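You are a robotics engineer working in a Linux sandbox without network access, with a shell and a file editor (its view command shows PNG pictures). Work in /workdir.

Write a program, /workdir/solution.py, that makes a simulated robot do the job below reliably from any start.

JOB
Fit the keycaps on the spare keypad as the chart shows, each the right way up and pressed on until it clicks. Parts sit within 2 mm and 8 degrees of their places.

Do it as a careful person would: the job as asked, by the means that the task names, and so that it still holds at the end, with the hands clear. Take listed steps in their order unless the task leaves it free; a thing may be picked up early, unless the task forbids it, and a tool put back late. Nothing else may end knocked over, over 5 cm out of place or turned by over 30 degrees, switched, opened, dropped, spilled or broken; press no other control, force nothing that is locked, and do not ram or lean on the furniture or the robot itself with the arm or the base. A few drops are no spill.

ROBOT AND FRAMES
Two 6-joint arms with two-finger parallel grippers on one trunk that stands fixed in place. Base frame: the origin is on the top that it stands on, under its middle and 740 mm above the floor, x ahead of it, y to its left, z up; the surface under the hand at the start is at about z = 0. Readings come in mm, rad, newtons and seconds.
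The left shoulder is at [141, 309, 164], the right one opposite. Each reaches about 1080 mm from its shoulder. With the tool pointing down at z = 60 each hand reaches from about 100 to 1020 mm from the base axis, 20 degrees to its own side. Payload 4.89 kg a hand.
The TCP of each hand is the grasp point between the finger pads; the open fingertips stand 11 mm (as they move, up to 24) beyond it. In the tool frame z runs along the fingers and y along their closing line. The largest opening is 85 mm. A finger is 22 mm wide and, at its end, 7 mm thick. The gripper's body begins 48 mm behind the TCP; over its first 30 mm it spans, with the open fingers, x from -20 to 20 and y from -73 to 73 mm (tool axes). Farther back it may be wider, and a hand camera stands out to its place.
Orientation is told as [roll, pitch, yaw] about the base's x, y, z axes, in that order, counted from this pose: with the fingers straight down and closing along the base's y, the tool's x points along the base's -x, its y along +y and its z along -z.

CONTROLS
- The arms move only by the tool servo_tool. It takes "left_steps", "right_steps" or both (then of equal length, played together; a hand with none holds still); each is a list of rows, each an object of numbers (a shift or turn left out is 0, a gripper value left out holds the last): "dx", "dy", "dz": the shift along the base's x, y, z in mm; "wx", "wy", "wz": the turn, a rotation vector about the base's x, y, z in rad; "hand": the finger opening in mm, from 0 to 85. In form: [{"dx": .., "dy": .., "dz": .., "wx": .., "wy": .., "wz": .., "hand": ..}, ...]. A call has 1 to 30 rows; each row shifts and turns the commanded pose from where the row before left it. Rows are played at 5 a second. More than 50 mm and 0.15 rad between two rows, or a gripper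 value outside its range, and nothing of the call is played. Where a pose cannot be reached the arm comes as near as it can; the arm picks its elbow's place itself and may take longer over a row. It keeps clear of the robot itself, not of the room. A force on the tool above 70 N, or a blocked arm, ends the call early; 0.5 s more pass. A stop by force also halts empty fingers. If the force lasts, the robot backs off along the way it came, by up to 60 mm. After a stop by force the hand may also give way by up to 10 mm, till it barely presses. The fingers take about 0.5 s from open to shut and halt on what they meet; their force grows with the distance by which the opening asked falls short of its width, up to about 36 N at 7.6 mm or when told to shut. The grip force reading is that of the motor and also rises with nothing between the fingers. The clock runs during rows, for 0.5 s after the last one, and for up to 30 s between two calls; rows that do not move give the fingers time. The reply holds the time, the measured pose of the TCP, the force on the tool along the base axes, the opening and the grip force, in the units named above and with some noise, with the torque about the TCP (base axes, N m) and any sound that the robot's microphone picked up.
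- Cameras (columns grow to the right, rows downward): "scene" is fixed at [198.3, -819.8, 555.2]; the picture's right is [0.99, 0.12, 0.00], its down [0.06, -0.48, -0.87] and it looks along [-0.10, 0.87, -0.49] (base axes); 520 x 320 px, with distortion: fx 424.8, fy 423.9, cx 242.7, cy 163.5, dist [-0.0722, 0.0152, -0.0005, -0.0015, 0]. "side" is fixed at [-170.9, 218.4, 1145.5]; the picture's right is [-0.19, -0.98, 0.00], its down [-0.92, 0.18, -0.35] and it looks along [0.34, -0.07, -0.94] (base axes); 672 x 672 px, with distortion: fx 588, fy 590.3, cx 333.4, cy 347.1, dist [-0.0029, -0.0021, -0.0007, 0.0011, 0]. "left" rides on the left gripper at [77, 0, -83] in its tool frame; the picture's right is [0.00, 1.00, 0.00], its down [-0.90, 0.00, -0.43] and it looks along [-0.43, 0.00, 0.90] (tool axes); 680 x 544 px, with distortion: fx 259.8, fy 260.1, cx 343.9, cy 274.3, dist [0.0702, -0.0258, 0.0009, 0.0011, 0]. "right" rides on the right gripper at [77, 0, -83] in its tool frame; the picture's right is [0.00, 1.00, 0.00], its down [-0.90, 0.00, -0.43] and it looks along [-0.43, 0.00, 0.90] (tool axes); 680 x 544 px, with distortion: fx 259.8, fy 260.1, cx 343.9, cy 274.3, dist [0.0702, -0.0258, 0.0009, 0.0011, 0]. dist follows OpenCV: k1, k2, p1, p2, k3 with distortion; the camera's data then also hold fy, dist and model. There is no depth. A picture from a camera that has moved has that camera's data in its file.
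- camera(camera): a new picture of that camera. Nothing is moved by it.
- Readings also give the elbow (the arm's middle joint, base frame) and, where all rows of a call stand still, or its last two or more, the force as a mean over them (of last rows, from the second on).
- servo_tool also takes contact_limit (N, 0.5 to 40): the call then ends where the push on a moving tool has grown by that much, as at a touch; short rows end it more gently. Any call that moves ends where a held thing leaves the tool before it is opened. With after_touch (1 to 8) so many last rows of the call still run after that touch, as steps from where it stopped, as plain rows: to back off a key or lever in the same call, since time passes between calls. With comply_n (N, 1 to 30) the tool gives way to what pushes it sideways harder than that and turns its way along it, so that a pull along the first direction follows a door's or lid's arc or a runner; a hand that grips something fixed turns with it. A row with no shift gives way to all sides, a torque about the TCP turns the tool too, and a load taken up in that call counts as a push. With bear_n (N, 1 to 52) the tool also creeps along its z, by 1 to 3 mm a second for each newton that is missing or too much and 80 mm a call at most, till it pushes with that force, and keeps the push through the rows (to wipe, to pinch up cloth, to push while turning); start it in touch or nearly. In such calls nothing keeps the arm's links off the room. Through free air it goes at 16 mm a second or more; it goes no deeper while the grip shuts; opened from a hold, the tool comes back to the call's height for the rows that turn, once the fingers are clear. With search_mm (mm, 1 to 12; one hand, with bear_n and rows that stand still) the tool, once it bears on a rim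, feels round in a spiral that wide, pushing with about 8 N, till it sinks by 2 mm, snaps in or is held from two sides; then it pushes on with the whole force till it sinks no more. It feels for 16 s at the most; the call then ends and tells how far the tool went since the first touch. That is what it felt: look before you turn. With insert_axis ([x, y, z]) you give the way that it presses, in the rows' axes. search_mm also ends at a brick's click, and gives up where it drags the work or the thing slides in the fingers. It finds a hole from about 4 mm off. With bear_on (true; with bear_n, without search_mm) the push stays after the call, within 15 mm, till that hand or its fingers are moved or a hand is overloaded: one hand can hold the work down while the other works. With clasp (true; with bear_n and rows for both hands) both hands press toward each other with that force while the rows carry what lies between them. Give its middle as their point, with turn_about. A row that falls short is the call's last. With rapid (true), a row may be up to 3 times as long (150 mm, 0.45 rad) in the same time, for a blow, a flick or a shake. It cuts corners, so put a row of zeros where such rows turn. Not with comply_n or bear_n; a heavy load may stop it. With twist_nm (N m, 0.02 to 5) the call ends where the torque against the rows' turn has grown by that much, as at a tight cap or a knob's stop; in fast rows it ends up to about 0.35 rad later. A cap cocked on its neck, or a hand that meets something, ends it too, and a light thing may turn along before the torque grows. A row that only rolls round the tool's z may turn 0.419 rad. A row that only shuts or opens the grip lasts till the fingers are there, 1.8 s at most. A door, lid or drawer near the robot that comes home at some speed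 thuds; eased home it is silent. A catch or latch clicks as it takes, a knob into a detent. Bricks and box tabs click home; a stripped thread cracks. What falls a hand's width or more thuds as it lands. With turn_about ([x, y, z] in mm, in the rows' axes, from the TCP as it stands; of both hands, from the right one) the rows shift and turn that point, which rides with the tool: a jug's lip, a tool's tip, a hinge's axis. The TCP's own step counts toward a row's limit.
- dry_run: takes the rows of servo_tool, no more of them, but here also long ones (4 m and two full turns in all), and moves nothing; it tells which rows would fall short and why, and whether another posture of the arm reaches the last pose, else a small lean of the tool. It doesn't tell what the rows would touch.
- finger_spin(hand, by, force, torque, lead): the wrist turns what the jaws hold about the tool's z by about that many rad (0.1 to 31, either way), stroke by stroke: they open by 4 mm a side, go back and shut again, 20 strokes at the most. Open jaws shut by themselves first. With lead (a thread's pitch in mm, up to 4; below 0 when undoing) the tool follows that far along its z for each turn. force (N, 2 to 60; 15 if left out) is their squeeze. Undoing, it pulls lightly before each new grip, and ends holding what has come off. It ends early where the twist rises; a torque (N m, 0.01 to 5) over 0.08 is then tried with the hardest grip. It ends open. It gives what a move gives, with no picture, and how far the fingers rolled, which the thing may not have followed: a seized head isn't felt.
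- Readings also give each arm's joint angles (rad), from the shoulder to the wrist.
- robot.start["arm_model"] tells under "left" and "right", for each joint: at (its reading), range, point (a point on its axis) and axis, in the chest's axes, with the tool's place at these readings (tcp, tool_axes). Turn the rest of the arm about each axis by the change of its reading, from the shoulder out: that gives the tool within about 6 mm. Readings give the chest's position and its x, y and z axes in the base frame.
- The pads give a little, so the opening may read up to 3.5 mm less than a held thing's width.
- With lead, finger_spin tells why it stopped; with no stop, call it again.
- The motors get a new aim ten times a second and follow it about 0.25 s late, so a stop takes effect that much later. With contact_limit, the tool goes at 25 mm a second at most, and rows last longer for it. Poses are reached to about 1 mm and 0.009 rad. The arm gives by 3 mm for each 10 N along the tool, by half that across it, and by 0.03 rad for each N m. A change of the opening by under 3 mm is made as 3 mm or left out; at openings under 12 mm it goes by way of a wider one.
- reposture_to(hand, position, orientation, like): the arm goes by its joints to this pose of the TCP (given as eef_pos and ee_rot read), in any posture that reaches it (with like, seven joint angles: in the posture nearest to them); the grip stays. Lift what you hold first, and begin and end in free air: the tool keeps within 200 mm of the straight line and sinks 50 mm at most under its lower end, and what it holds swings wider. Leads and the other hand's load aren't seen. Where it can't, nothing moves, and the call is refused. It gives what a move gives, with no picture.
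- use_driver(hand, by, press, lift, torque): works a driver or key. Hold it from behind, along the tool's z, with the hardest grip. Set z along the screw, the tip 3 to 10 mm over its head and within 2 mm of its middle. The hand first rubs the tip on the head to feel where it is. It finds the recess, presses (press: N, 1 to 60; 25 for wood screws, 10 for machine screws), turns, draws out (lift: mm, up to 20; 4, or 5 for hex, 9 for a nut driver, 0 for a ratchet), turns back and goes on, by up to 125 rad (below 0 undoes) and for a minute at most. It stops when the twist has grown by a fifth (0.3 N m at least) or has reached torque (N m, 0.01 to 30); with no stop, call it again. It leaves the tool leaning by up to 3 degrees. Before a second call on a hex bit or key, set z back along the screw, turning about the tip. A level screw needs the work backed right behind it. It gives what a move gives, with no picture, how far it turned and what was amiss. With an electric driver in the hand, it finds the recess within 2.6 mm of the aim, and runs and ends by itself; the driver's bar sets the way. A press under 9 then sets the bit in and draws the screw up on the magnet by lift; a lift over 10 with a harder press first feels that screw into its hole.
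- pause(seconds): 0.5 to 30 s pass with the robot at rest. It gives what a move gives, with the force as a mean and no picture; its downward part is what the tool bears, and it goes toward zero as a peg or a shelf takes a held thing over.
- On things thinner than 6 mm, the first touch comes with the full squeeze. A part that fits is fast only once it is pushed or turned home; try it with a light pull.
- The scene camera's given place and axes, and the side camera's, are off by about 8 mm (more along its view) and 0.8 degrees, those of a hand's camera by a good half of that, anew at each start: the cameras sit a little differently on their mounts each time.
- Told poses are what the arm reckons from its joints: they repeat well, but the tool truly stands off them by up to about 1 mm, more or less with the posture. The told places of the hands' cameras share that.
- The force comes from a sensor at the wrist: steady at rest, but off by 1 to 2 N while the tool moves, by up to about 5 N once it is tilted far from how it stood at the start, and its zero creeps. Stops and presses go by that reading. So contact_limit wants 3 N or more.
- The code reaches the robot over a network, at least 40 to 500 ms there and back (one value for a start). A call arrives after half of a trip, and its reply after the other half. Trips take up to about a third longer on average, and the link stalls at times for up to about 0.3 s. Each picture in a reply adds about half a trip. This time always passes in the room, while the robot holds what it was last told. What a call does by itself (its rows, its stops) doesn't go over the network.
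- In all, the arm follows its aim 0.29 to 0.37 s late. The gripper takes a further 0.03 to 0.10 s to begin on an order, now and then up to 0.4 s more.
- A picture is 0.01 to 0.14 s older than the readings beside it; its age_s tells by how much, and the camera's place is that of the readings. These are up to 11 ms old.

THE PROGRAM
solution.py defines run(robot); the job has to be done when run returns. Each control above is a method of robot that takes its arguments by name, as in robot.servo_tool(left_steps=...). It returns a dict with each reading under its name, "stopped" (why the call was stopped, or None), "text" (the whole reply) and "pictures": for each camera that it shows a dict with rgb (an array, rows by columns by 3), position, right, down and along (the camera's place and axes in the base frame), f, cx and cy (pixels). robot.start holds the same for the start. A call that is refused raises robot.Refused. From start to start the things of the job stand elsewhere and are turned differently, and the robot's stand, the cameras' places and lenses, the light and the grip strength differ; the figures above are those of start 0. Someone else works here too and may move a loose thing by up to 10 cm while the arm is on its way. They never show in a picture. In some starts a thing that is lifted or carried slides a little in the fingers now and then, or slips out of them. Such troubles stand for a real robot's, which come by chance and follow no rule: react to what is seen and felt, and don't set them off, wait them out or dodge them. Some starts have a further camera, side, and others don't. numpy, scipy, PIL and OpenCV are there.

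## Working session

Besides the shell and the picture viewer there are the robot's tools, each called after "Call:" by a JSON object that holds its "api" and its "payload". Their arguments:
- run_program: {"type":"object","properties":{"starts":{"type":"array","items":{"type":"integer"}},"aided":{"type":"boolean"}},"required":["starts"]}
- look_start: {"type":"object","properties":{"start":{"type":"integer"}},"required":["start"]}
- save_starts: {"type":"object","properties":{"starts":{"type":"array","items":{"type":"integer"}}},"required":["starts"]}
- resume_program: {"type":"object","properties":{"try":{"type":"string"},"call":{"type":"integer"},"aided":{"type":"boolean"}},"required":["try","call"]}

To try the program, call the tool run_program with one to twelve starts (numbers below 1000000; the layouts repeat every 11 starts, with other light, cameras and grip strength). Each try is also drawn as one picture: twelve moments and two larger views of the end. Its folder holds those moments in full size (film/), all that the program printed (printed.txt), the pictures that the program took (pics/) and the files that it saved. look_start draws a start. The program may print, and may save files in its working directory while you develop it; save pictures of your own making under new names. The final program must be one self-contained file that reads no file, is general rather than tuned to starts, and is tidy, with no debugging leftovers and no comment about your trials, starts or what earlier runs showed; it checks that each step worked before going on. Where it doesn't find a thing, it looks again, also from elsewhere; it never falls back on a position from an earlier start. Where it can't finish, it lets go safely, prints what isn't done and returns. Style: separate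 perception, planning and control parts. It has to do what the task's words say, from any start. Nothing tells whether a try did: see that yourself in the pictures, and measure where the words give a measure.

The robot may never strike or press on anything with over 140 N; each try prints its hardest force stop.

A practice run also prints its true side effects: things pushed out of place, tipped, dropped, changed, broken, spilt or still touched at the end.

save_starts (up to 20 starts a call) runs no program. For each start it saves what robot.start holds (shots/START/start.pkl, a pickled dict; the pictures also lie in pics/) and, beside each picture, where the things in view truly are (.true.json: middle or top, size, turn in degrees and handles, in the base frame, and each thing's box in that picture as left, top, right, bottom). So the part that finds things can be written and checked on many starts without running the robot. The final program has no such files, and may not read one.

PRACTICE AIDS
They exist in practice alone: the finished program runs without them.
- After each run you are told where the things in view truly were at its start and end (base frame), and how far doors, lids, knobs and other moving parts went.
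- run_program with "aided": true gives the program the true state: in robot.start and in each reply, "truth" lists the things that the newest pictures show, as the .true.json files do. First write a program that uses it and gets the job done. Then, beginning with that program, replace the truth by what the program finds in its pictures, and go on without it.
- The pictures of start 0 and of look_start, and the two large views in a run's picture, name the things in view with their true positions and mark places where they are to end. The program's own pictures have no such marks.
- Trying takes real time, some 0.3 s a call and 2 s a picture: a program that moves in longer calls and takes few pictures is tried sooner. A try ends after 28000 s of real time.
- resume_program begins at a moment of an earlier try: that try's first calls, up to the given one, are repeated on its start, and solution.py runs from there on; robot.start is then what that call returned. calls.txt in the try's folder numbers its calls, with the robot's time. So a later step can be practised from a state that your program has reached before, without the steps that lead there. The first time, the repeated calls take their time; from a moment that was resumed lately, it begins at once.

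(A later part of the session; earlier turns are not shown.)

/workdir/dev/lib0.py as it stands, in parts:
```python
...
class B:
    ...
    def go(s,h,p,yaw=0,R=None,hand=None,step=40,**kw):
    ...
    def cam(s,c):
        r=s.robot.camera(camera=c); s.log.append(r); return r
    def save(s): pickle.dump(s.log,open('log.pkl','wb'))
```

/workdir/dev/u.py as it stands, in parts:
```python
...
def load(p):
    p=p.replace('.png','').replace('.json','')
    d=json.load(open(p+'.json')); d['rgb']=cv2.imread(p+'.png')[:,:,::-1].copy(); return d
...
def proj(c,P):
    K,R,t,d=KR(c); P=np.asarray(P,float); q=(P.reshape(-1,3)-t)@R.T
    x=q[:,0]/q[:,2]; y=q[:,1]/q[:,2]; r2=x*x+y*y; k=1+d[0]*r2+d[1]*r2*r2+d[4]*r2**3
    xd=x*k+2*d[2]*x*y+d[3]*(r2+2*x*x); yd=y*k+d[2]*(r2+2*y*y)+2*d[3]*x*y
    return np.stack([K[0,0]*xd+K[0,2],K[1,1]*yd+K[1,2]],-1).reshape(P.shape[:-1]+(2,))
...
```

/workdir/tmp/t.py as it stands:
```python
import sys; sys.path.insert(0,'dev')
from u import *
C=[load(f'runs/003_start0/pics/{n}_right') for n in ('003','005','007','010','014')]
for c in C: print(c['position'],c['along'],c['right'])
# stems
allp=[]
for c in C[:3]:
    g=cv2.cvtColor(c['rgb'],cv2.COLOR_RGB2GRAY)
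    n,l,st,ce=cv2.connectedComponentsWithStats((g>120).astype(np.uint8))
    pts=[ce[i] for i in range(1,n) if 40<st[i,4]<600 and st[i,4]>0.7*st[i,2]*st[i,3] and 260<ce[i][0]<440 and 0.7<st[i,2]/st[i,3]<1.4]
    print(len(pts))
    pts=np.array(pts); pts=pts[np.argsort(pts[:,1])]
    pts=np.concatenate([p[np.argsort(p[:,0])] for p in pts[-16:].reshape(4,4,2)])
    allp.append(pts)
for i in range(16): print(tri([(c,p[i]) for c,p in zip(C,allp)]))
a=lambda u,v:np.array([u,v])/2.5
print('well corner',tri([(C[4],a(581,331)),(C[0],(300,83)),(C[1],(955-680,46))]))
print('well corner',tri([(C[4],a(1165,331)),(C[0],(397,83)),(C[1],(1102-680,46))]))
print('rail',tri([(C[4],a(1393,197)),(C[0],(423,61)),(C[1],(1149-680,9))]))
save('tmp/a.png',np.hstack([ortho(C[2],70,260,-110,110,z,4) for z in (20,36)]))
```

View /workdir/tmp/a.png

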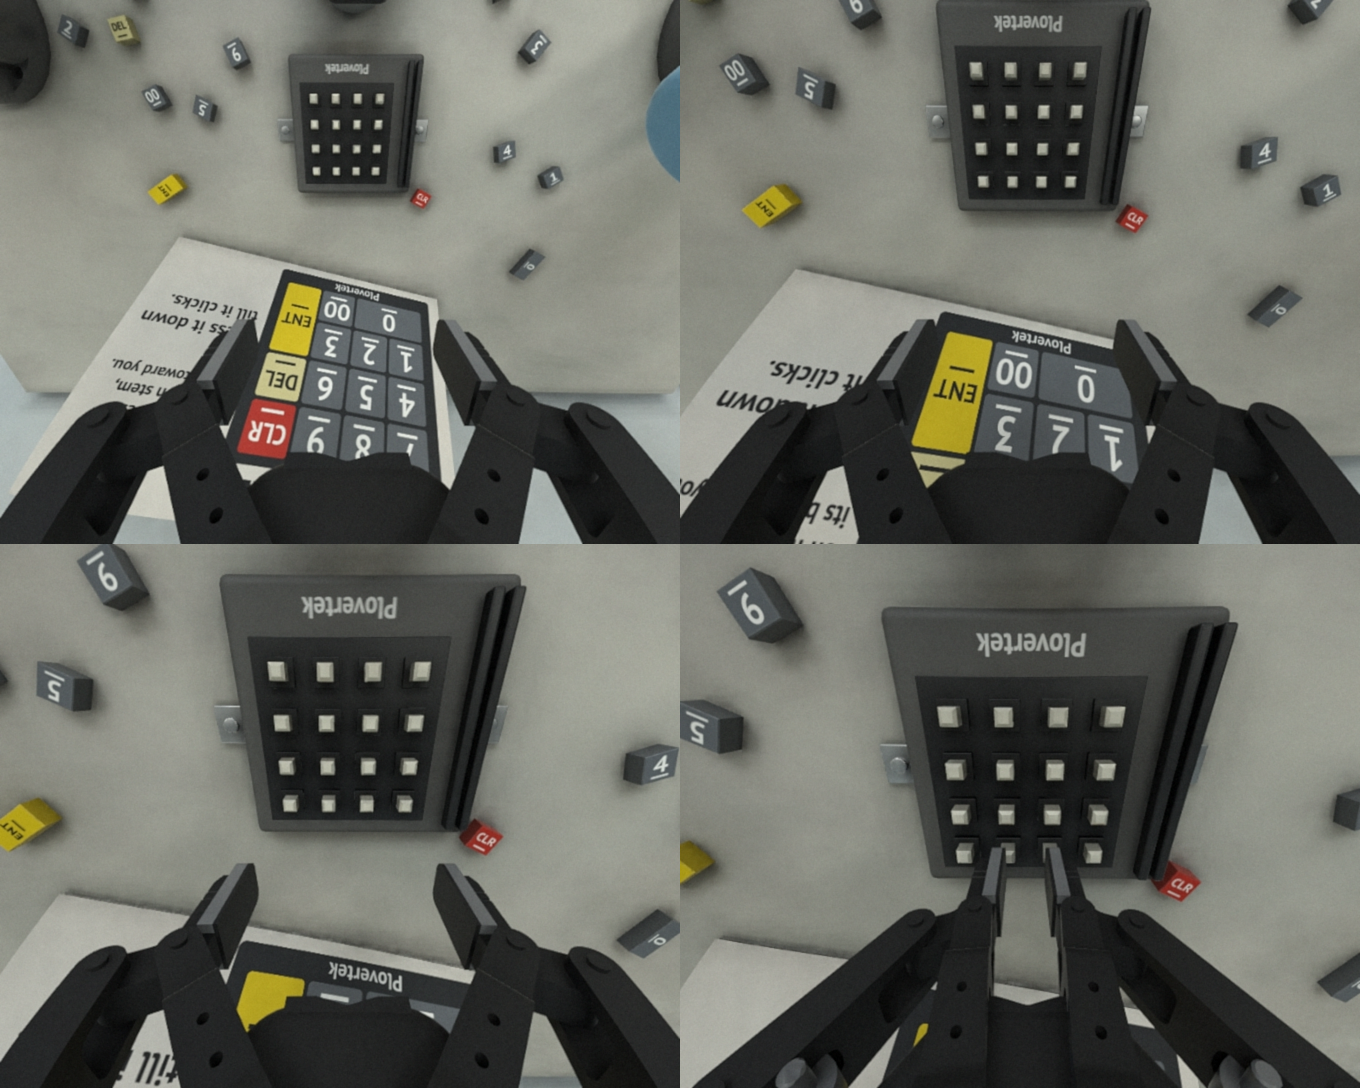

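```bash
cd /workdir; sed -i 's/st\[i,4\]>0.7\*st/st[i,4]>0.6*st/; s/0.7<st\[i,2\]\/st\[i,3\]<1.4\]/0.7<st[i,2]\/st[i,3]<1.4 and 60<ce[i][1]<280 and (ce[i][1]<190 or c is C[2])]/' tmp/t.py; python3 tmp/t.py
```

```text
[182.4, -9.8, 383.3] [0.4314, 0.0005, -0.9022] [0.0003, 1.0, 0.0007]
[182.9, -9.4, 264.2] [0.4292, -0.0004, -0.9032] [0.0001, 1.0, -0.0004]
[142.3, -9.8, 183.7] [0.4299, -0.0004, -0.9029] [0.0002, 1.0, -0.0003]
[122.9, -10.6, 154.3] [0.4299, -0.0002, -0.9029] [0.0007, 1.0, 0.0002]
[122.8, -9.3, 152.9] [0.4299, -0.0, -0.9029] [0.0007, 1.0, 0.0003]
15Traceback (most recent call last):
  File "/workdir/tmp/t.py", line 13, in <module>
    pts=np.concatenate([p[np.argsort(p[:,0])] for p in pts[-16:].reshape(4,4,2)])
                                                       ~~~~~~~~~~~~~~~~~^^^^^^^
ValueError: cannot reshape array of size 30 into shape (4,4,2)
```

```bash
cd /workdir; sed -i 's/if 40<st/if 25<st/' tmp/t.py; python3 tmp/t.py
```

```text
[182.4, -9.8, 383.3] [0.4314, 0.0005, -0.9022] [0.0003, 1.0, 0.0007]
[182.9, -9.4, 264.2] [0.4292, -0.0004, -0.9032] [0.0001, 1.0, -0.0004]
[142.3, -9.8, 183.7] [0.4299, -0.0004, -0.9029] [0.0002, 1.0, -0.0003]
[122.9, -10.6, 154.3] [0.4299, -0.0002, -0.9029] [0.0007, 1.0, 0.0002]
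[122.8, -9.3, 152.9] [0.4299, -0.0, -0.9029] [0.0007, 1.0, 0.0003]
15Traceback (most recent call last):
  File "/workdir/tmp/t.py", line 13, in <module>
    pts=np.concatenate([p[np.argsort(p[:,0])] for p in pts[-16:].reshape(4,4,2)])
                                                       ~~~~~~~~~~~~~~~~~^^^^^^^
ValueError: cannot reshape array of size 30 into shape (4,4,2)
```

```bash
cd /workdir; sed -i 's/ and 0.7<st\[i,2\]\/st\[i,3\]<1.4/ and 0.6<st[i,2]\/st[i,3]<1.6/; s/print(len(pts))/print(len(pts),np.array(pts).T)/' tmp/t.py; python3 tmp/t.py
```

```text
[182.4, -9.8, 383.3] [0.4314, 0.0005, -0.9022] [0.0003, 1.0, 0.0007]
[182.9, -9.4, 264.2] [0.4292, -0.0004, -0.9032] [0.0001, 1.0, -0.0004]
[142.3, -9.8, 183.7] [0.4299, -0.0004, -0.9029] [0.0002, 1.0, -0.0003]
[122.9, -10.6, 154.3] [0.4299, -0.0002, -0.9029] [0.0007, 1.0, 0.0002]
[122.8, -9.3, 152.9] [0.4299, -0.0, -0.9029] [0.0007, 1.0, 0.0003]
16 [[313.   335.05 357.05 379.44 314.   335.45 356.52 377.92 315.   335.47 356.37 376.44 316.06 335.58 355.5  375.1 ]
 [ 98.    97.94  97.94  97.98 124.   124.08 123.87 123.88 148.   148.09 148.63 148.35 170.57 170.74 170.65 170.62]]
16 [[295.62 329.82 364.76 399.78 298.31 363.41 395.98 330.54 300.58 331.46 392.81 362.05 302.63 332.   361.   390.07]
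 [ 68.5   68.34  68.6   68.96 111.05 110.96 110.98 110.95 147.84 148.05 148.06 148.45 180.51 181.4  181.5  181.36]]
19 [[319.1  352.87 370.77 276.05 324.53 372.59 421.49 281.21 414.99 325.9  369.79 285.67 327.   367.94 409.42 289.12 327.99 366.31 404.92]
 [ 60.68  61.16  60.65 126.39 127.48 127.18 126.44 178.54 178.6  178.94 178.77 222.66 223.   222.77 222.98 260.09 260.62 261.02 261.2 ]]
(array([132.68, -44.23,  29.28]), [0.39846761010411363, 0.4205604183679726, 0.843015116992393])
(array([132.97, -19.59,  31.32]), [0.2706167006116305, 0.205569210109742, 0.350530145908723])
(array([132.64,   5.05,  28.58]), [0.24616321028106825, 0.44682124589529015, 0.4370839757478208])
(array([132.44,  30.52,  25.84]), [0.2604563605053427, 0.3745715506665984, 0.230865604879726])
(array([157.36, -44.75,  27.29]), [0.10866214103958982, 0.4565264163131736, 0.743249718528889])
(array([157.35, -19.79,  27.33]), [0.24490118421916232, 0.1050933054608186, 0.41312488268271763])
(array([157.27,   5.11,  26.37]), [0.05841876712651771, 0.3720912437470194, 0.5781859280327976])
(array([157.42,  30.28,  26.31]), [0.034604783972249774, 0.06223119354232295, 0.08743283917872252])
(array([182.11, -44.84,  27.61]), [0.06607375792069346, 0.30743654996834296, 0.46055152502182317])
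(array([182.19, -19.89,  27.6 ]), [0.030414394150760908, 0.32577676938346173, 0.3802338785328191])
(array([182.7 ,   5.33,  24.81]), [0.3178872424534011, 0.2813779676155383, 0.5822617330942493])
(array([182.54,  30.08,  26.55]), [0.10933669297086013, 0.24498995956467862, 0.15375700472644271])
(array([207.04, -45.16,  26.37]), [0.3410115647008059, 0.3358372335067492, 0.6825681851979948])
(array([207.53, -20.1 ,  25.84]), [0.0706322777167168, 0.35518550762760204, 0.30945268589168257])
(array([207.5 ,   5.01,  26.56]), [0.09056113746916322, 0.19891878416710482, 0.3525064070094997])
(array([207.53,  29.89,  26.88]), [0.036804120483819036, 0.16083251115100936, 0.1563371747645631])
well corner (array([116.97, -59.84,  15.59]), [1.293579122967458, 0.5274044223222996, 0.014313127594122866])
well corner (array([115.72,  50.46,   6.26]), [2.2190931845924378, 1.4366957969323135, 2.1766044102236863])
rail (array([99.57, 75.5 , 21.18]), [2.242457592008032, 0.524573686305902, 1.040201562638255])
```

```bash
cd /workdir; cat > dev/e2.py <<'EOF'
def E(*a): return Rot.from_euler('xyz',a,degrees=True).as_matrix()
def run(robot):
    b=B(robot)
    b.go('right',[260,-10,300])
    b.go('right',[230,-10,130],hand=30)
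    b.go('left',[400,400,300],R=E(0,0,0))
    b.go('left',[300,220,200],R=E(-60,0,0)); b.cam('left')
    b.go('left',[300,200,200],R=E(-90,0,0)); b.cam('left')
    b.go('right',[230,-10,130],yaw=90); b.cam('left')
    b.go('right',[230,-10,130],yaw=45); b.cam('left')
    b.go('right',[250,-200,130],yaw=0)
    b.go('left',[200,150,130],R=E(0,0,-20)@E(-70,0,0)); b.cam('left')
    b.go('left',[200,150,250],R=E(0,0,-40)@E(-70,0,0)); b.cam('left')
    b.go('left',[200,0,200],R=E(0,0,-60)@E(-50,0,0)); b.cam('left')
    b.go('left',[200,0,300],R=E(0,0,0)); 
    b.go('left',[130,0,200],R=E(0,25,0));  b.cam('left')
    b.save()
EOF
cat dev/lib0.py dev/e2.py > solution.py
```

```text
(no output)
```

Call:
{"api": "run_program", "payload": {"starts": [0]}}

```text
start 0: the program ran to its end; ended at 27 s after 21 calls; force stops 0; side effects: none; picture: runs/004_start0/film.png
truly, at the start (base frame, mm): seven keycap middle [26.0, -231.0, 7.0], turned -1.0 degrees; eight keycap middle [-2.0, 303.0, 7.0], turned 102.0 degrees; nine keycap middle [87.0, -132.0, 7.0], turned -67.0 degrees; four keycap middle [186.0, 197.0, 7.0], turned 109.0 degrees; five keycap middle [139.0, -181.0, 7.0], turned -116.0 degrees; six keycap middle [30.0, 154.0, 7.0], turned 24.0 degrees; one keycap middle [218.0, 266.0, 7.0], turned 125.0 degrees; two keycap middle [67.0, -309.0, 7.0], turned 55.0 degrees; three keycap middle [82.0, 201.0, 7.0], turned -124.0 degrees; clear keycap middle [243.0, 98.0, 7.0], turned 63.0 degrees; delete keycap middle [68.0, -252.0, 7.0], turned 99.0 degrees; double zero keycap middle [130.0, -235.0, 7.0], turned 112.0 degrees; zero keycap middle [345.0, 274.0, 7.0], turned -27.0 degrees; enter keycap middle [234.0, -254.0, 7.0], turned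 -150.0 degrees; keypad chart middle [449.0, -80.0, 133.0], turned -105.0 degrees
truly, at the end (base frame, mm): seven keycap middle [26.0, -231.0, 7.0], turned -1.0 degrees; eight keycap middle [-2.0, 303.0, 7.0], turned 102.0 degrees; nine keycap middle [87.0, -132.0, 7.0], turned -67.0 degrees; four keycap middle [186.0, 197.0, 7.0], turned 109.0 degrees; five keycap middle [139.0, -181.0, 7.0], turned -116.0 degrees; six keycap middle [30.0, 154.0, 7.0], turned 24.0 degrees; one keycap middle [218.0, 266.0, 7.0], turned 125.0 degrees; two keycap middle [67.0, -309.0, 7.0], turned 55.0 degrees; three keycap middle [82.0, 201.0, 7.0], turned -124.0 degrees; clear keycap middle [243.0, 98.0, 7.0], turned 63.0 degrees; delete keycap middle [68.0, -252.0, 7.0], turned 99.0 degrees; double zero keycap middle [130.0, -235.0, 7.0], turned 112.0 degrees; zero keycap middle [345.0, 274.0, 7.0], turned -27.0 degrees; enter keycap middle [234.0, -254.0, 7.0], turned -150.0 degrees; keypad chart middle [449.0, -80.0, 133.0], turned -105.0 degrees
go right [260 -10 300] 0 -> [259.7, -10.3, 299.7] [0.0, -0.002, 0.0] F [0.8, 0.0, 0.3] w 85.1 None [] t 1.9 1.3
go right [230 -10 130] 0 -> [230.4, -9.7, 130.4] [-0.002, 0.0, 0.0] F [0.6, -0.1, 0.8] w 30.5 None [] t 3.6 1.1
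go left [400 400 300] 0 -> [399.5, 399.4, 299.8] [0.004, -0.002, 0.0] F [0.2, 0.9, 0.5] w 85.1 None [] t 5.3 1.1
go left [300 220 200] 0 -> [300.4, 220.9, 200.0] [-1.052, -0.002, 0.002] F [1.9, -0.3, 2.0] w 85.1 None [] t 7.9 1.8
go left [300 200 200] 0 -> [299.7, 216.0, 200.1] [-1.175, 0.004, 0.002] F [1.7, -0.2, 1.5] w 85.1 None [] t 9.1 0.8
go right [230 -10 130] 90 -> [230.7, -9.8, 130.4] [-0.004, -0.004, 1.572] F [0.2, 0.5, 0.1] w 30.5 None [] t 12.8 2.3
go right [230 -10 130] 45 -> [229.9, -9.7, 129.2] [0.004, 0.007, 0.779] F [0.2, 0.1, 0.6] w 30.5 None [] t 15.0 1.4
go right [ 250 -200  130] 0 -> [250.0, -199.8, 130.1] [0.0, -0.002, 0.0] F [0.2, 0.2, 0.4] w 30.5 None [] t 17.3 1.5
go left [200 150 130] 0 -> [299.7, 215.9, 200.1] [-1.175, 0.004, 0.0] F [1.6, 0.2, 1.8] w 85.1 None [] t 18.1 0.7
go left [200 150 250] 0 -> [199.9, 149.8, 250.2] [-1.22, 0.0, -0.697] F [0.7, -0.1, 0.7] w 85.1 None [] t 20.2 1.4
go left [200   0 200] 0 -> [200.2, -0.2, 199.9] [-0.873, 0.002, -1.051] F [-0.2, -0.4, 0.4] w 85.1 None [] t 22.0 1.2
go left [200   0 300] 0 -> [200.3, -0.4, 298.8] [-0.002, -0.005, -0.002] F [-0.1, 0.3, -0.1] w 85.1 None [] t 25.3 2.2
go left [130   0 200] 0 -> [129.8, 0.7, 200.7] [-0.001, 0.438, -0.005] F [-0.4, -0.7, 0.5] w 85.1 None [] t 26.8 1.2
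```

```bash
cd /workdir; cat > dev/mos.py <<'EOF'
import sys,cv2,numpy as np
out,cols,scale=sys.argv[1],int(sys.argv[2]),float(sys.argv[3])
ims=[]
for f in sys.argv[4:]:
    im=cv2.imread(f); im=cv2.resize(im,None,fx=scale,fy=scale,interpolation=cv2.INTER_CUBIC if scale>1 else cv2.INTER_AREA)
    cv2.putText(im,f.split('/')[-1][:-4],(3,14),0,0.5,(0,255,255),1); ims.append(im)
h=max(i.shape[0] for i in ims); w=max(i.shape[1] for i in ims)
rows=(len(ims)+cols-1)//cols
M=np.zeros((rows*h,cols*w,3),np.uint8)
for k,i in enumerate(ims): M[k//cols*h:k//cols*h+i.shape[0],k%cols*w:k%cols*w+i.shape[1]]=i
cv2.imwrite(out,M)
EOF
ls runs/004_start0/pics/*left.png; F=($(ls runs/004_start0/pics/*left.png)); python3 dev/mos.py tmp/a.png 2 1 ${F[@]:1:4}; python3 dev/mos.py tmp/b.png 2 1 ${F[@]:5:4}; python3 -c "
import pickle
for r in pickle.load(open('runs/004_start0/log.pkl','rb')):
    if 'clock' in r: print(r['clock'],r['left_joint angles'],r['right_joint angles'],{k:v for k,v in r.items() if not k.startswith(('left_','right_','chest','text','pictures','clock'))})
"
```

```text
runs/004_start0/pics/000_left.png
runs/004_start0/pics/006_left.png
runs/004_start0/pics/008_left.png
runs/004_start0/pics/011_left.png
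runs/004_start0/pics/013_left.png
runs/004_start0/pics/017_left.png
runs/004_start0/pics/019_left.png
runs/004_start0/pics/021_left.png
runs/004_start0/pics/025_left.png
1.9 [-0.63, -0.159, 0.0, 1.874, 1.716, 1.571, -0.63] [0.82, -0.127, 0.0, 1.81, 1.684, 1.573, 0.819] {'stopped': None, "right joints allow a turn about the tool's z of": [2.094, -3.84]}
3.6 [-0.63, -0.159, 0.0, 1.874, 1.717, 1.571, -0.63] [0.873, -0.007, 0.0, 2.162, 2.155, 1.573, 0.871] {'stopped': None, "right joints allow a turn about the tool's z of": [2.094, -3.84]}
5.3 [-0.342, -0.436, 0.0, 2.026, 1.593, 1.573, -0.342] [0.871, -0.009, 0.0, 2.164, 2.155, 1.571, 0.871] {'stopped': None, "left joints allow a turn about the tool's z of": [2.618, -3.316]}
7.9 [-0.639, -0.609, 0.0, 2.492, 1.077, 0.796, -0.983] [0.871, -0.009, 0.0, 2.164, 2.155, 1.571, 0.871] {'stopped': None, "left joints allow a turn about the tool's z of": [2.094, -4.014]}
9.1 [-0.67, -0.534, 0.0, 2.508, 0.993, 0.763, -1.114] [0.871, -0.009, 0.0, 2.164, 2.155, 1.571, 0.871] {'stopped': None, 'left hand out of reach, approached as far as the arm can': "row 2 (row 2: the arm would meet the robot's body; short by 3.0 mm and 0.087 rad)", "left joints allow a turn about the tool's z of": [0.0, -4.189]}
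12.8 [-0.67, -0.534, 0.0, 2.506, 0.995, 0.764, -1.114] [0.871, -0.01, 0.0, 2.166, 2.162, 1.573, -0.702] {'stopped': None, "right joints allow a turn about the tool's z of": [3.665, -2.269]}
15.0 [-0.67, -0.534, 0.0, 2.506, 0.995, 0.764, -1.114] [0.869, -0.005, 0.0, 2.162, 2.152, 1.566, 0.089] {'stopped': None, "right joints allow a turn about the tool's z of": [2.967, -3.142]}
17.3 [-0.67, -0.534, 0.0, 2.506, 0.995, 0.764, -1.114] [0.38, -0.478, 0.0, 2.496, 2.019, 1.571, 0.38] {'stopped': None, "right joints allow a turn about the tool's z of": [2.618, -3.316]}
18.1 [-0.67, -0.534, 0.0, 2.506, 0.995, 0.764, -1.114] [0.384, -0.475, 0.0, 2.494, 2.019, 1.574, 0.382] {'stopped': None, 'left hand out of reach, approached as far as the arm can': "row 1 (row 1: the arm would meet the robot's body; short by 35.0 mm and 0.087 rad)", "left joints allow a turn about the tool's z of": [0.0, -4.189]}
20.2 [-0.138, -0.333, 0.0, 2.276, 0.831, 0.888, -1.269] [0.384, -0.475, 0.0, 2.494, 2.019, 1.574, 0.382] {'stopped': None, "left joints allow a turn about the tool's z of": [1.745, -4.189]}
22.0 [0.522, -0.019, 0.0, 2.073, 1.513, 0.848, -0.737] [0.384, -0.475, 0.0, 2.494, 2.019, 1.574, 0.382] {'stopped': None, "left joints allow a turn about the tool's z of": [2.269, -3.665]}
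25.3 [0.944, -0.161, 0.0, 1.841, 1.684, 1.574, 0.942] [0.384, -0.475, 0.0, 2.494, 2.019, 1.574, 0.382] {'stopped': None, "left joints allow a turn about the tool's z of": [3.84, -2.094]}
26.8 [0.881, -0.068, 0.0, 2.002, 1.644, 1.237, 0.826] [0.384, -0.475, 0.0, 2.494, 2.019, 1.574, 0.382] {'stopped': None, "left joints allow a turn about the tool's z of": [3.84, -2.094]}
```

View /workdir/tmp/a.png

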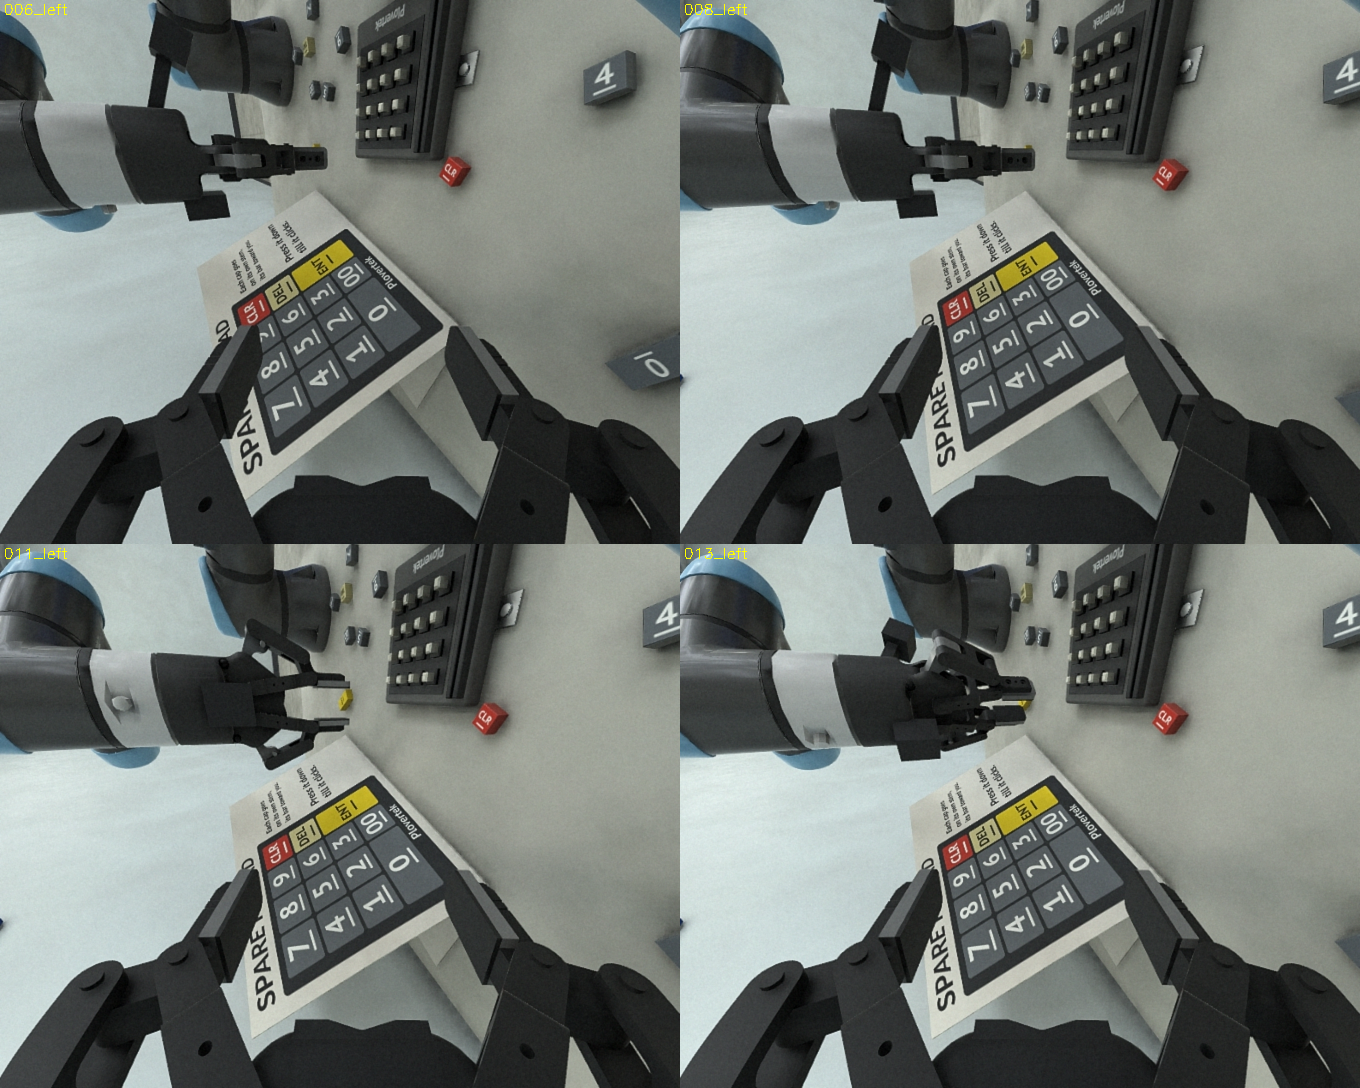

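View /workdir/tmp/b.png

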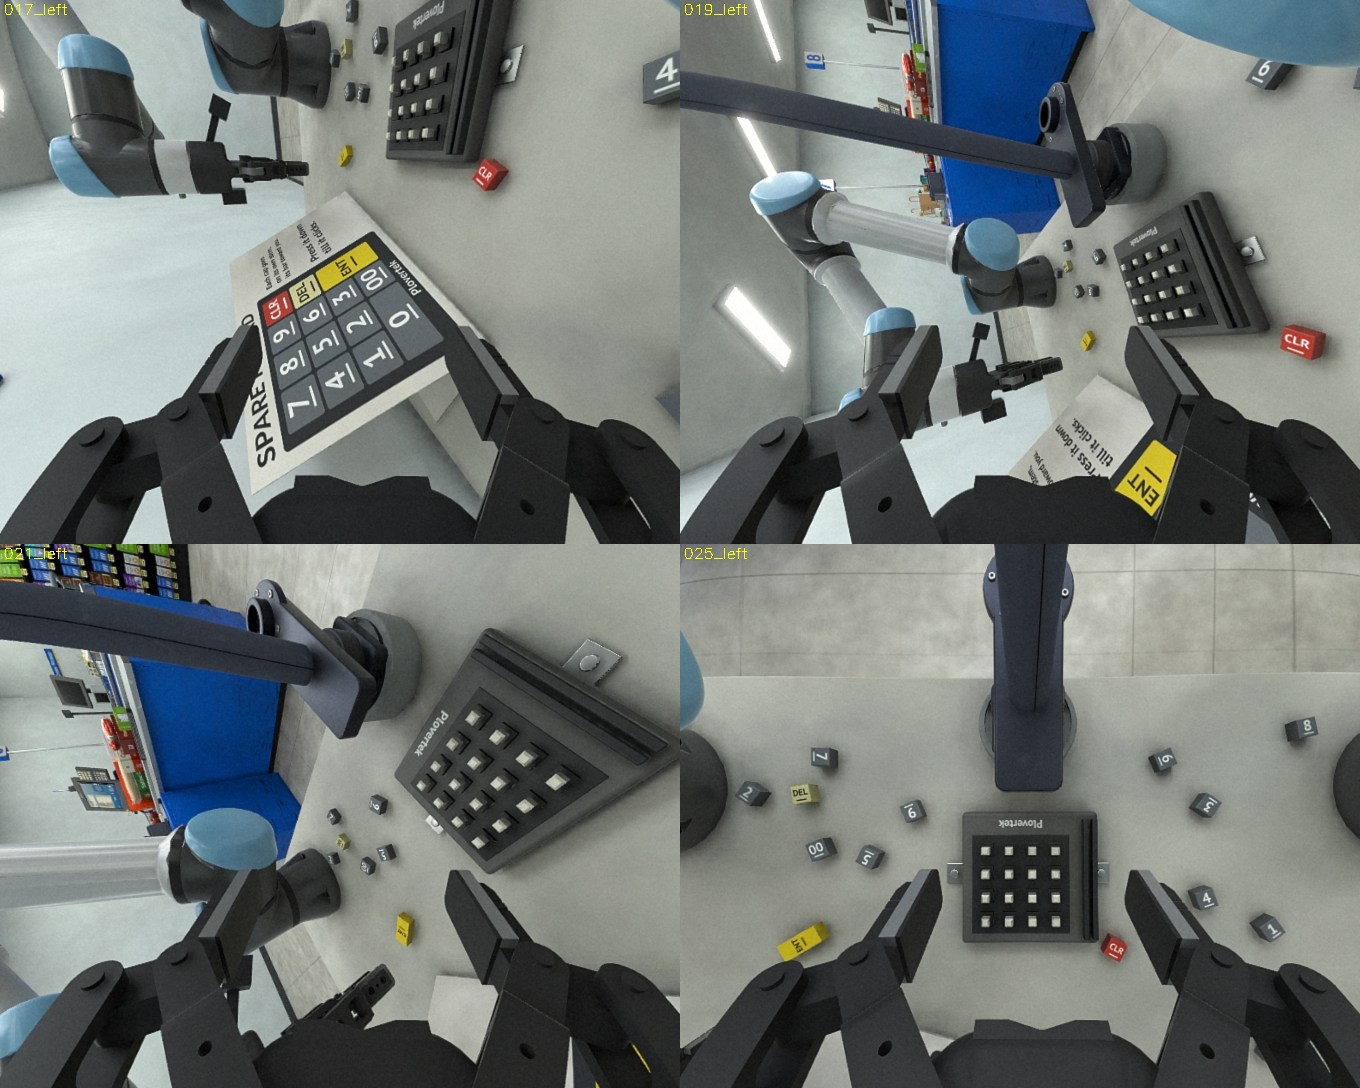

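```bash
cd /workdir; cat >> dev/u.py <<'EOF'
def plane(c,o,eu,ev,u0,u1,v0,v1,s,grid=20):
    us=np.arange(u0,u1,1/s); vs=np.arange(v1,v0,-1/s)
    V,U=np.meshgrid(vs,us,indexing='ij')
    uv=proj(c,np.array(o)+U[...,None]*np.array(eu)+V[...,None]*np.array(ev)).astype(np.float32)
    im=cv2.remap(c['rgb'],uv[...,0],uv[...,1],cv2.INTER_CUBIC)
    im=(255*(im/255.)**0.6).astype(np.uint8)
    for u in range(int(np.ceil(u0/grid))*grid,int(u1),grid):
        x=int((u-u0)*s); im[::3,x]=(255,0,0); cv2.putText(im,str(u),(x+1,10),0,0.35,(255,255,0),1)
    for v in range(int(np.ceil(v0/grid))*grid,int(v1),grid):
        y=min(int((v1-v)*s),len(im)-1); im[y,::3]=(255,0,0); cv2.putText(im,str(v),(1,y-1),0,0.35,(255,255,0),1)
    return im
EOF
cat > tmp/t.py <<'EOF'
import sys; sys.path.insert(0,'dev')
from u import *
L=lambda n:load(f'runs/004_start0/pics/{n}_left')
a=plane(L('008'),(230.4,-9.7,130.4),(1,0,0),(0,0,1),-130,90,-40,260,2.5)
b=plane(L('011'),(230.7,-9.8,130.4),(1,0,0),(0,0,1),-100,100,-40,260,2.5)
c=plane(L('017'),(250,-199.8,130.1),(1,0,0),(0,0,1),-200,100,-40,335,2)
save('tmp/a.png',np.hstack([a,b,c]))
a=plane(L('019'),(0,0,0),(1,0,0),(0,0,1),-200,150,-20,480,2)
b=plane(L('025'),(0,0,95),(0,1,0),(1,0,0),-100,100,-250,250,2)
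c=plane(L('019'),(60,-420,0),(1,0,0),(0,0,1),-200,150,-20,480,2)
save('tmp/b.png',np.hstack([a,b,c]))
EOF
python3 tmp/t.py
```

```text
(no output)
```

View /workdir/tmp/a.png

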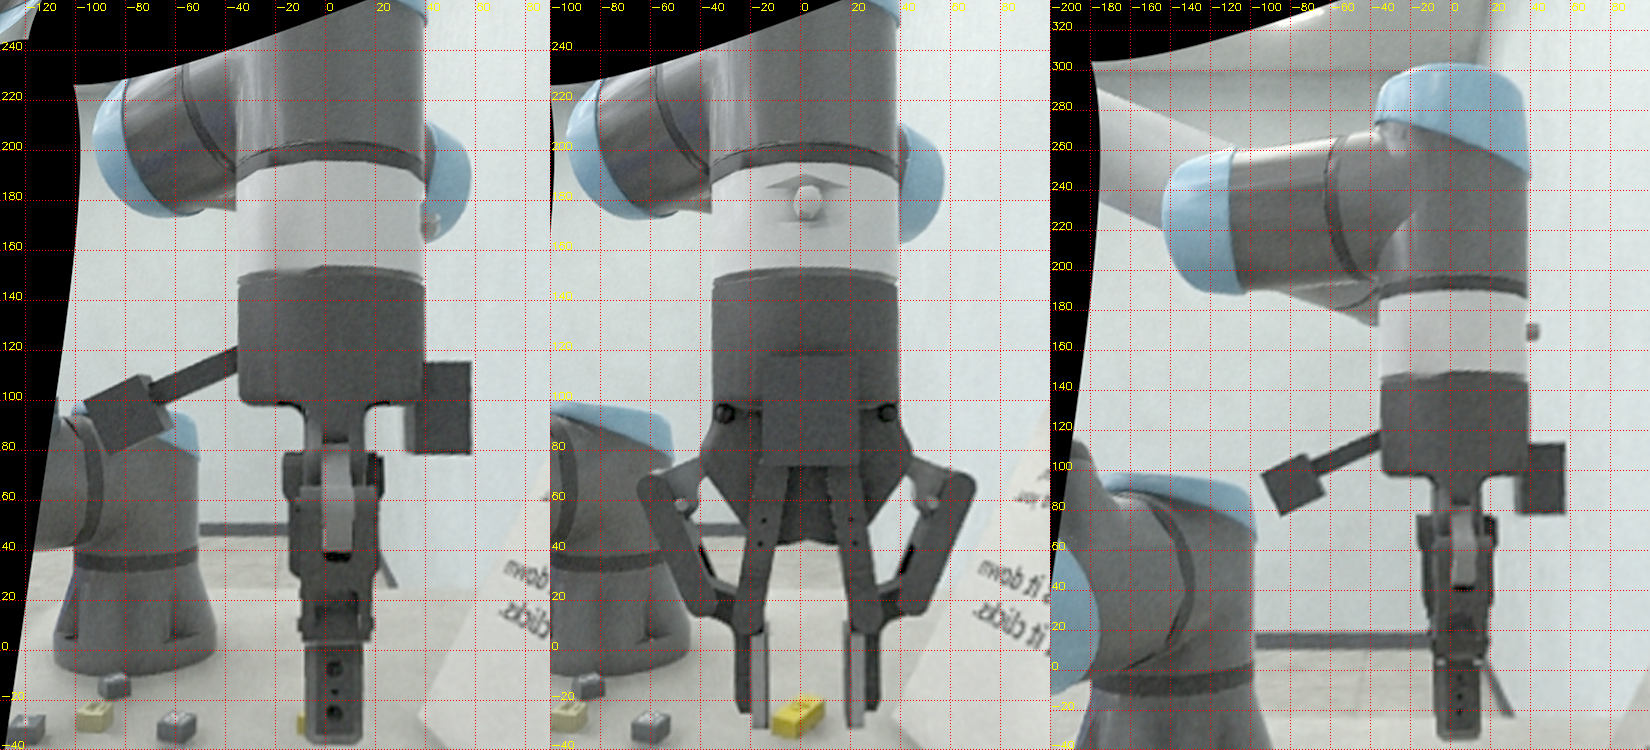

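View /workdir/tmp/b.png

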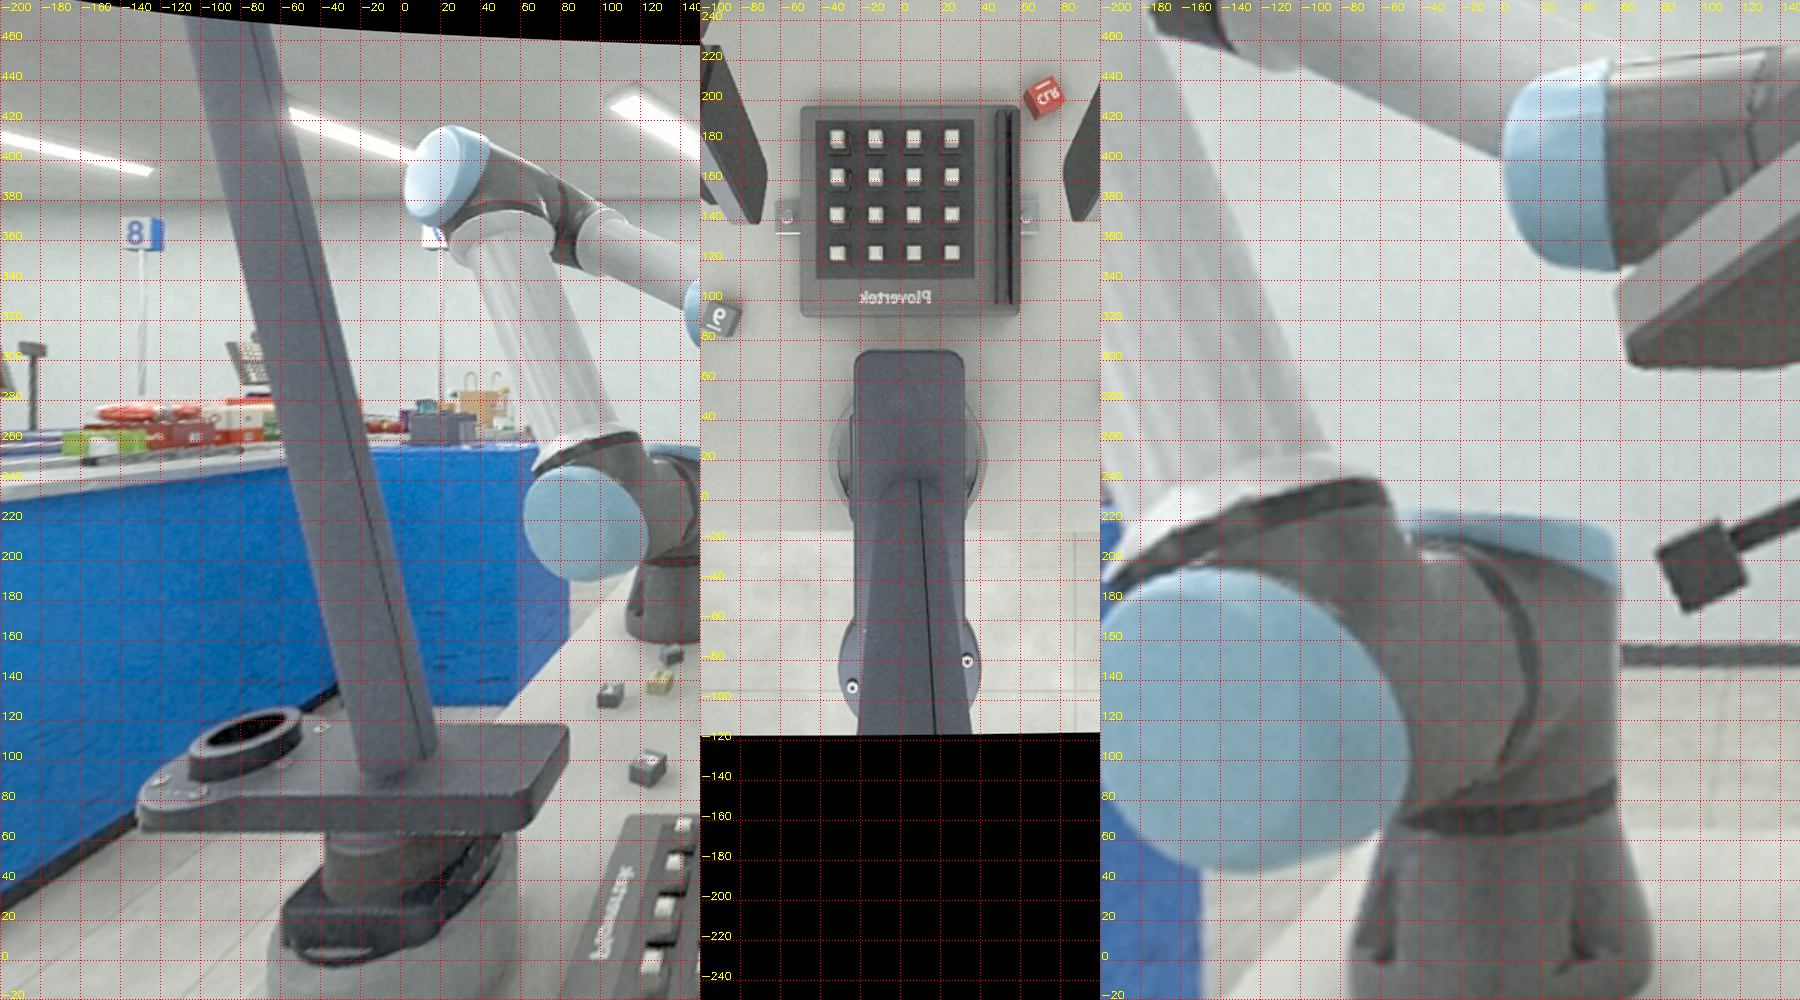

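```bash
cd /workdir; cat > dev/e3.py <<'EOF'
def E(*a): return Rot.from_euler('xyz',a,degrees=True).as_matrix()
def touch(b,h,dz,lim=4,step=2):
    n=int(dz/step)
    b.r=b.robot.servo_tool(**{h+'_steps':[dict(dz=-step)]*n},contact_limit=lim); b.log.append(b.r)
    print('touch',b.r[h+'_eef_pos'],b.r[h+'_contact_force'],b.r['stopped'],b.r['clock'])
    b.r=b.robot.pause(seconds=0.5)
    print('   ',b.r[h+'_eef_pos'],b.r[h+'_contact_force'],b.r[h+'_width'])
def run(robot):
    b=B(robot)
    b.go('right',[260,-10,300])
    b.go('right',[230,-10,130],hand=85)
    for yaw in (0,60,120,180,-60):
        for z,t in ((130,0),(60,0),(70,20)):
            R=E(0,0,yaw)@E(0,t,0)
            c=np.array([175,-7,z])+E(0,0,yaw)@np.array([50 if t==0 else 15,0,0])
            if yaw==180 and t==20: continue
            if yaw==-60 and z==130: b.go('right',[200,-10,130],yaw=60)
            b.go('right',c,R=R); b.cam('right')
    b.go('right',[200,-10,130],yaw=0,hand=0)
    b.go('right',[200,-130,40],yaw=0); b.cam('right'); touch(b,'right',30)
    b.go('right',[200,-130,80],yaw=0)
    b.go('right',[182,-20,70],yaw=0); touch(b,'right',30);b.cam('right')
    b.go('right',[182,-20,80],yaw=0)
    b.go('right',[170,-66,70],yaw=0); touch(b,'right',50);b.cam('right')
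    b.go('right',[170,-66,80],yaw=0)
    b.go('right',[170,66,80],yaw=0); touch(b,'right',50);b.cam('right')
    b.go('right',[170,66,80],yaw=0)
    b.go('right',[200,-130,80],yaw=0,hand=30)
    b.go('right',[200,-130,40],yaw=0); b.cam('right'); touch(b,'right',30)
    b.go('right',[200,-130,80],yaw=0)
    b.save()
EOF
cat dev/lib0.py dev/e3.py > solution.py
```

```text
(no output)
```

Call:
{"api": "run_program", "payload": {"starts": [0]}}

```text
start 0: the program ran to its end; ended at 71 s after 58 calls; force stops 0; side effects: none; picture: runs/005_start0/film.png
truly, at the start (base frame, mm): seven keycap middle [26.0, -231.0, 7.0], turned -1.0 degrees; eight keycap middle [-2.0, 303.0, 7.0], turned 102.0 degrees; nine keycap middle [87.0, -132.0, 7.0], turned -67.0 degrees; four keycap middle [186.0, 197.0, 7.0], turned 109.0 degrees; five keycap middle [139.0, -181.0, 7.0], turned -116.0 degrees; six keycap middle [30.0, 154.0, 7.0], turned 24.0 degrees; one keycap middle [218.0, 266.0, 7.0], turned 125.0 degrees; two keycap middle [67.0, -309.0, 7.0], turned 55.0 degrees; three keycap middle [82.0, 201.0, 7.0], turned -124.0 degrees; clear keycap middle [243.0, 98.0, 7.0], turned 63.0 degrees; delete keycap middle [68.0, -252.0, 7.0], turned 99.0 degrees; double zero keycap middle [130.0, -235.0, 7.0], turned 112.0 degrees; zero keycap middle [345.0, 274.0, 7.0], turned -27.0 degrees; enter keycap middle [234.0, -254.0, 7.0], turned -150.0 degrees; keypad chart middle [449.0, -80.0, 133.0], turned -105.0 degrees
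truly, at the end (base frame, mm): seven keycap middle [26.0, -231.0, 7.0], turned -1.0 degrees; eight keycap middle [-2.0, 303.0, 7.0], turned 102.0 degrees; nine keycap middle [87.0, -132.0, 7.0], turned -67.0 degrees; four keycap middle [186.0, 197.0, 7.0], turned 109.0 degrees; five keycap middle [139.0, -181.0, 7.0], turned -116.0 degrees; six keycap middle [30.0, 154.0, 7.0], turned 24.0 degrees; two keycap middle [67.0, -309.0, 7.0], turned 55.0 degrees; three keycap middle [82.0, 201.0, 7.0], turned -124.0 degrees; clear keycap middle [243.0, 98.0, 7.0], turned 63.0 degrees; delete keycap middle [68.0, -252.0, 7.0], turned 99.0 degrees; double zero keycap middle [130.0, -235.0, 7.0], turned 112.0 degrees; zero keycap middle [345.0, 274.0, 7.0], turned -27.0 degrees; enter keycap middle [234.0, -254.0, 7.0], turned -150.0 degrees; keypad chart middle [449.0, -80.0, 133.0], turned -105.0 degrees
2, 0.003, 0.002] F [-0.2, 0.7, 0.3] w 0.0 None [] t 38.0 1.6
touch [199.8, -130.3, 23.4] [0.3, 0.4, 1.2] stopped in row 11 (right hand): the force on the tool changed by as much as was asked; the commanded pose now lies on the row's line, as far along as the tool got 40.9
    [199.8, -130.3, 23.4] [0.3, 0.4, 0.7] 0.0
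go right [ 200 -130   80] 0 -> [200.2, -129.7, 80.6] [0.0, 0.002, 0.0] F [0.3, 0.0, -0.2] w 0.0 None [] t 43.1 1.3
go right [182 -20  70] 0 -> [181.7, -19.9, 69.5] [-0.007, 0.0, 0.002] F [-0.3, 0.0, 0.6] w 0.0 None [] t 44.4 1.1
touch [181.6, -19.8, 59.3] [0.0, 0.2, 1.5] stopped in row 7 (right hand): the force on the tool changed by as much as was asked; the commanded pose now lies on the row's line, as far along as the tool got 46.4
    [181.6, -19.8, 59.3] [0.1, 0.1, 0.9] 0.0
go right [182 -20  80] 0 -> [181.8, -20.2, 80.2] [0.002, 0.0, 0.002] F [0.1, -0.1, -0.5] w 0.0 None [] t 48.6 0.9
go right [170 -66  70] 0 -> [170.5, -65.9, 69.6] [0.004, 0.0, -0.007] F [-0.1, 0.4, 0.6] w 0.0 None [] t 49.7 1.0
touch [169.8, -66.5, 45.4] [0.3, 0.6, 0.9] stopped in row 15 (right hand): the force on the tool changed by as much as was asked; the commanded pose now lies on the row's line, as far along as the tool got 53.2
    [169.8, -66.5, 45.4] [0.1, 0.4, 0.7] 0.0
go right [170 -66  80] 0 -> [170.6, -65.7, 80.4] [0.003, 0.0, 0.002] F [0.5, 0.6, -0.3] w 0.0 None [] t 55.3 0.8
go right [170  66  80] 0 -> [169.9, 66.3, 79.5] [-0.005, -0.002, 0.0] F [0.1, -0.1, 0.3] w 0.0 None [] t 56.8 1.3
touch [170.0, 66.3, 53.3] [0.1, 0.3, 1.8] stopped in row 16 (right hand): the force on the tool changed by as much as was asked; the commanded pose now lies on the row's line, as far along as the tool got 60.5
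    [170.0, 66.3, 53.3] [0.0, 0.4, 1.2] 0.0
go right [170  66  80] 0 -> [169.9, 65.7, 80.1] [-0.001, -0.002, 0.002] F [0.0, 0.0, -0.1] w 0.0 None [] t 62.7 0.9
go right [ 200 -130   80] 0 -> [200.3, -129.5, 80.0] [0.004, 0.0, 0.002] F [0.4, 0.5, 0.5] w 30.0 None [] t 64.3 1.4
go right [ 200 -130   40] 0 -> [199.7, -130.1, 40.2] [-0.005, 0.002, -0.007] F [0.5, 0.5, 0.7] w 30.0 None [] t 65.5 0.9
touch [200.0, -129.9, 23.1] [1.3, 0.4, 0.9] stopped in row 11 (right hand): the force on the tool changed by as much as was asked; the commanded pose now lies on the row's line, as far along as the tool got 68.3
    [200.0, -129.9, 23.1] [0.8, 0.0, 0.7] 30.0
go right [ 200 -130   80] 0 -> [200.0, -129.8, 79.8] [-0.001, 0.0, 0.002] F [0.8, 0.2, -0.4] w 30.0 None [] t 70.5 0.9
```

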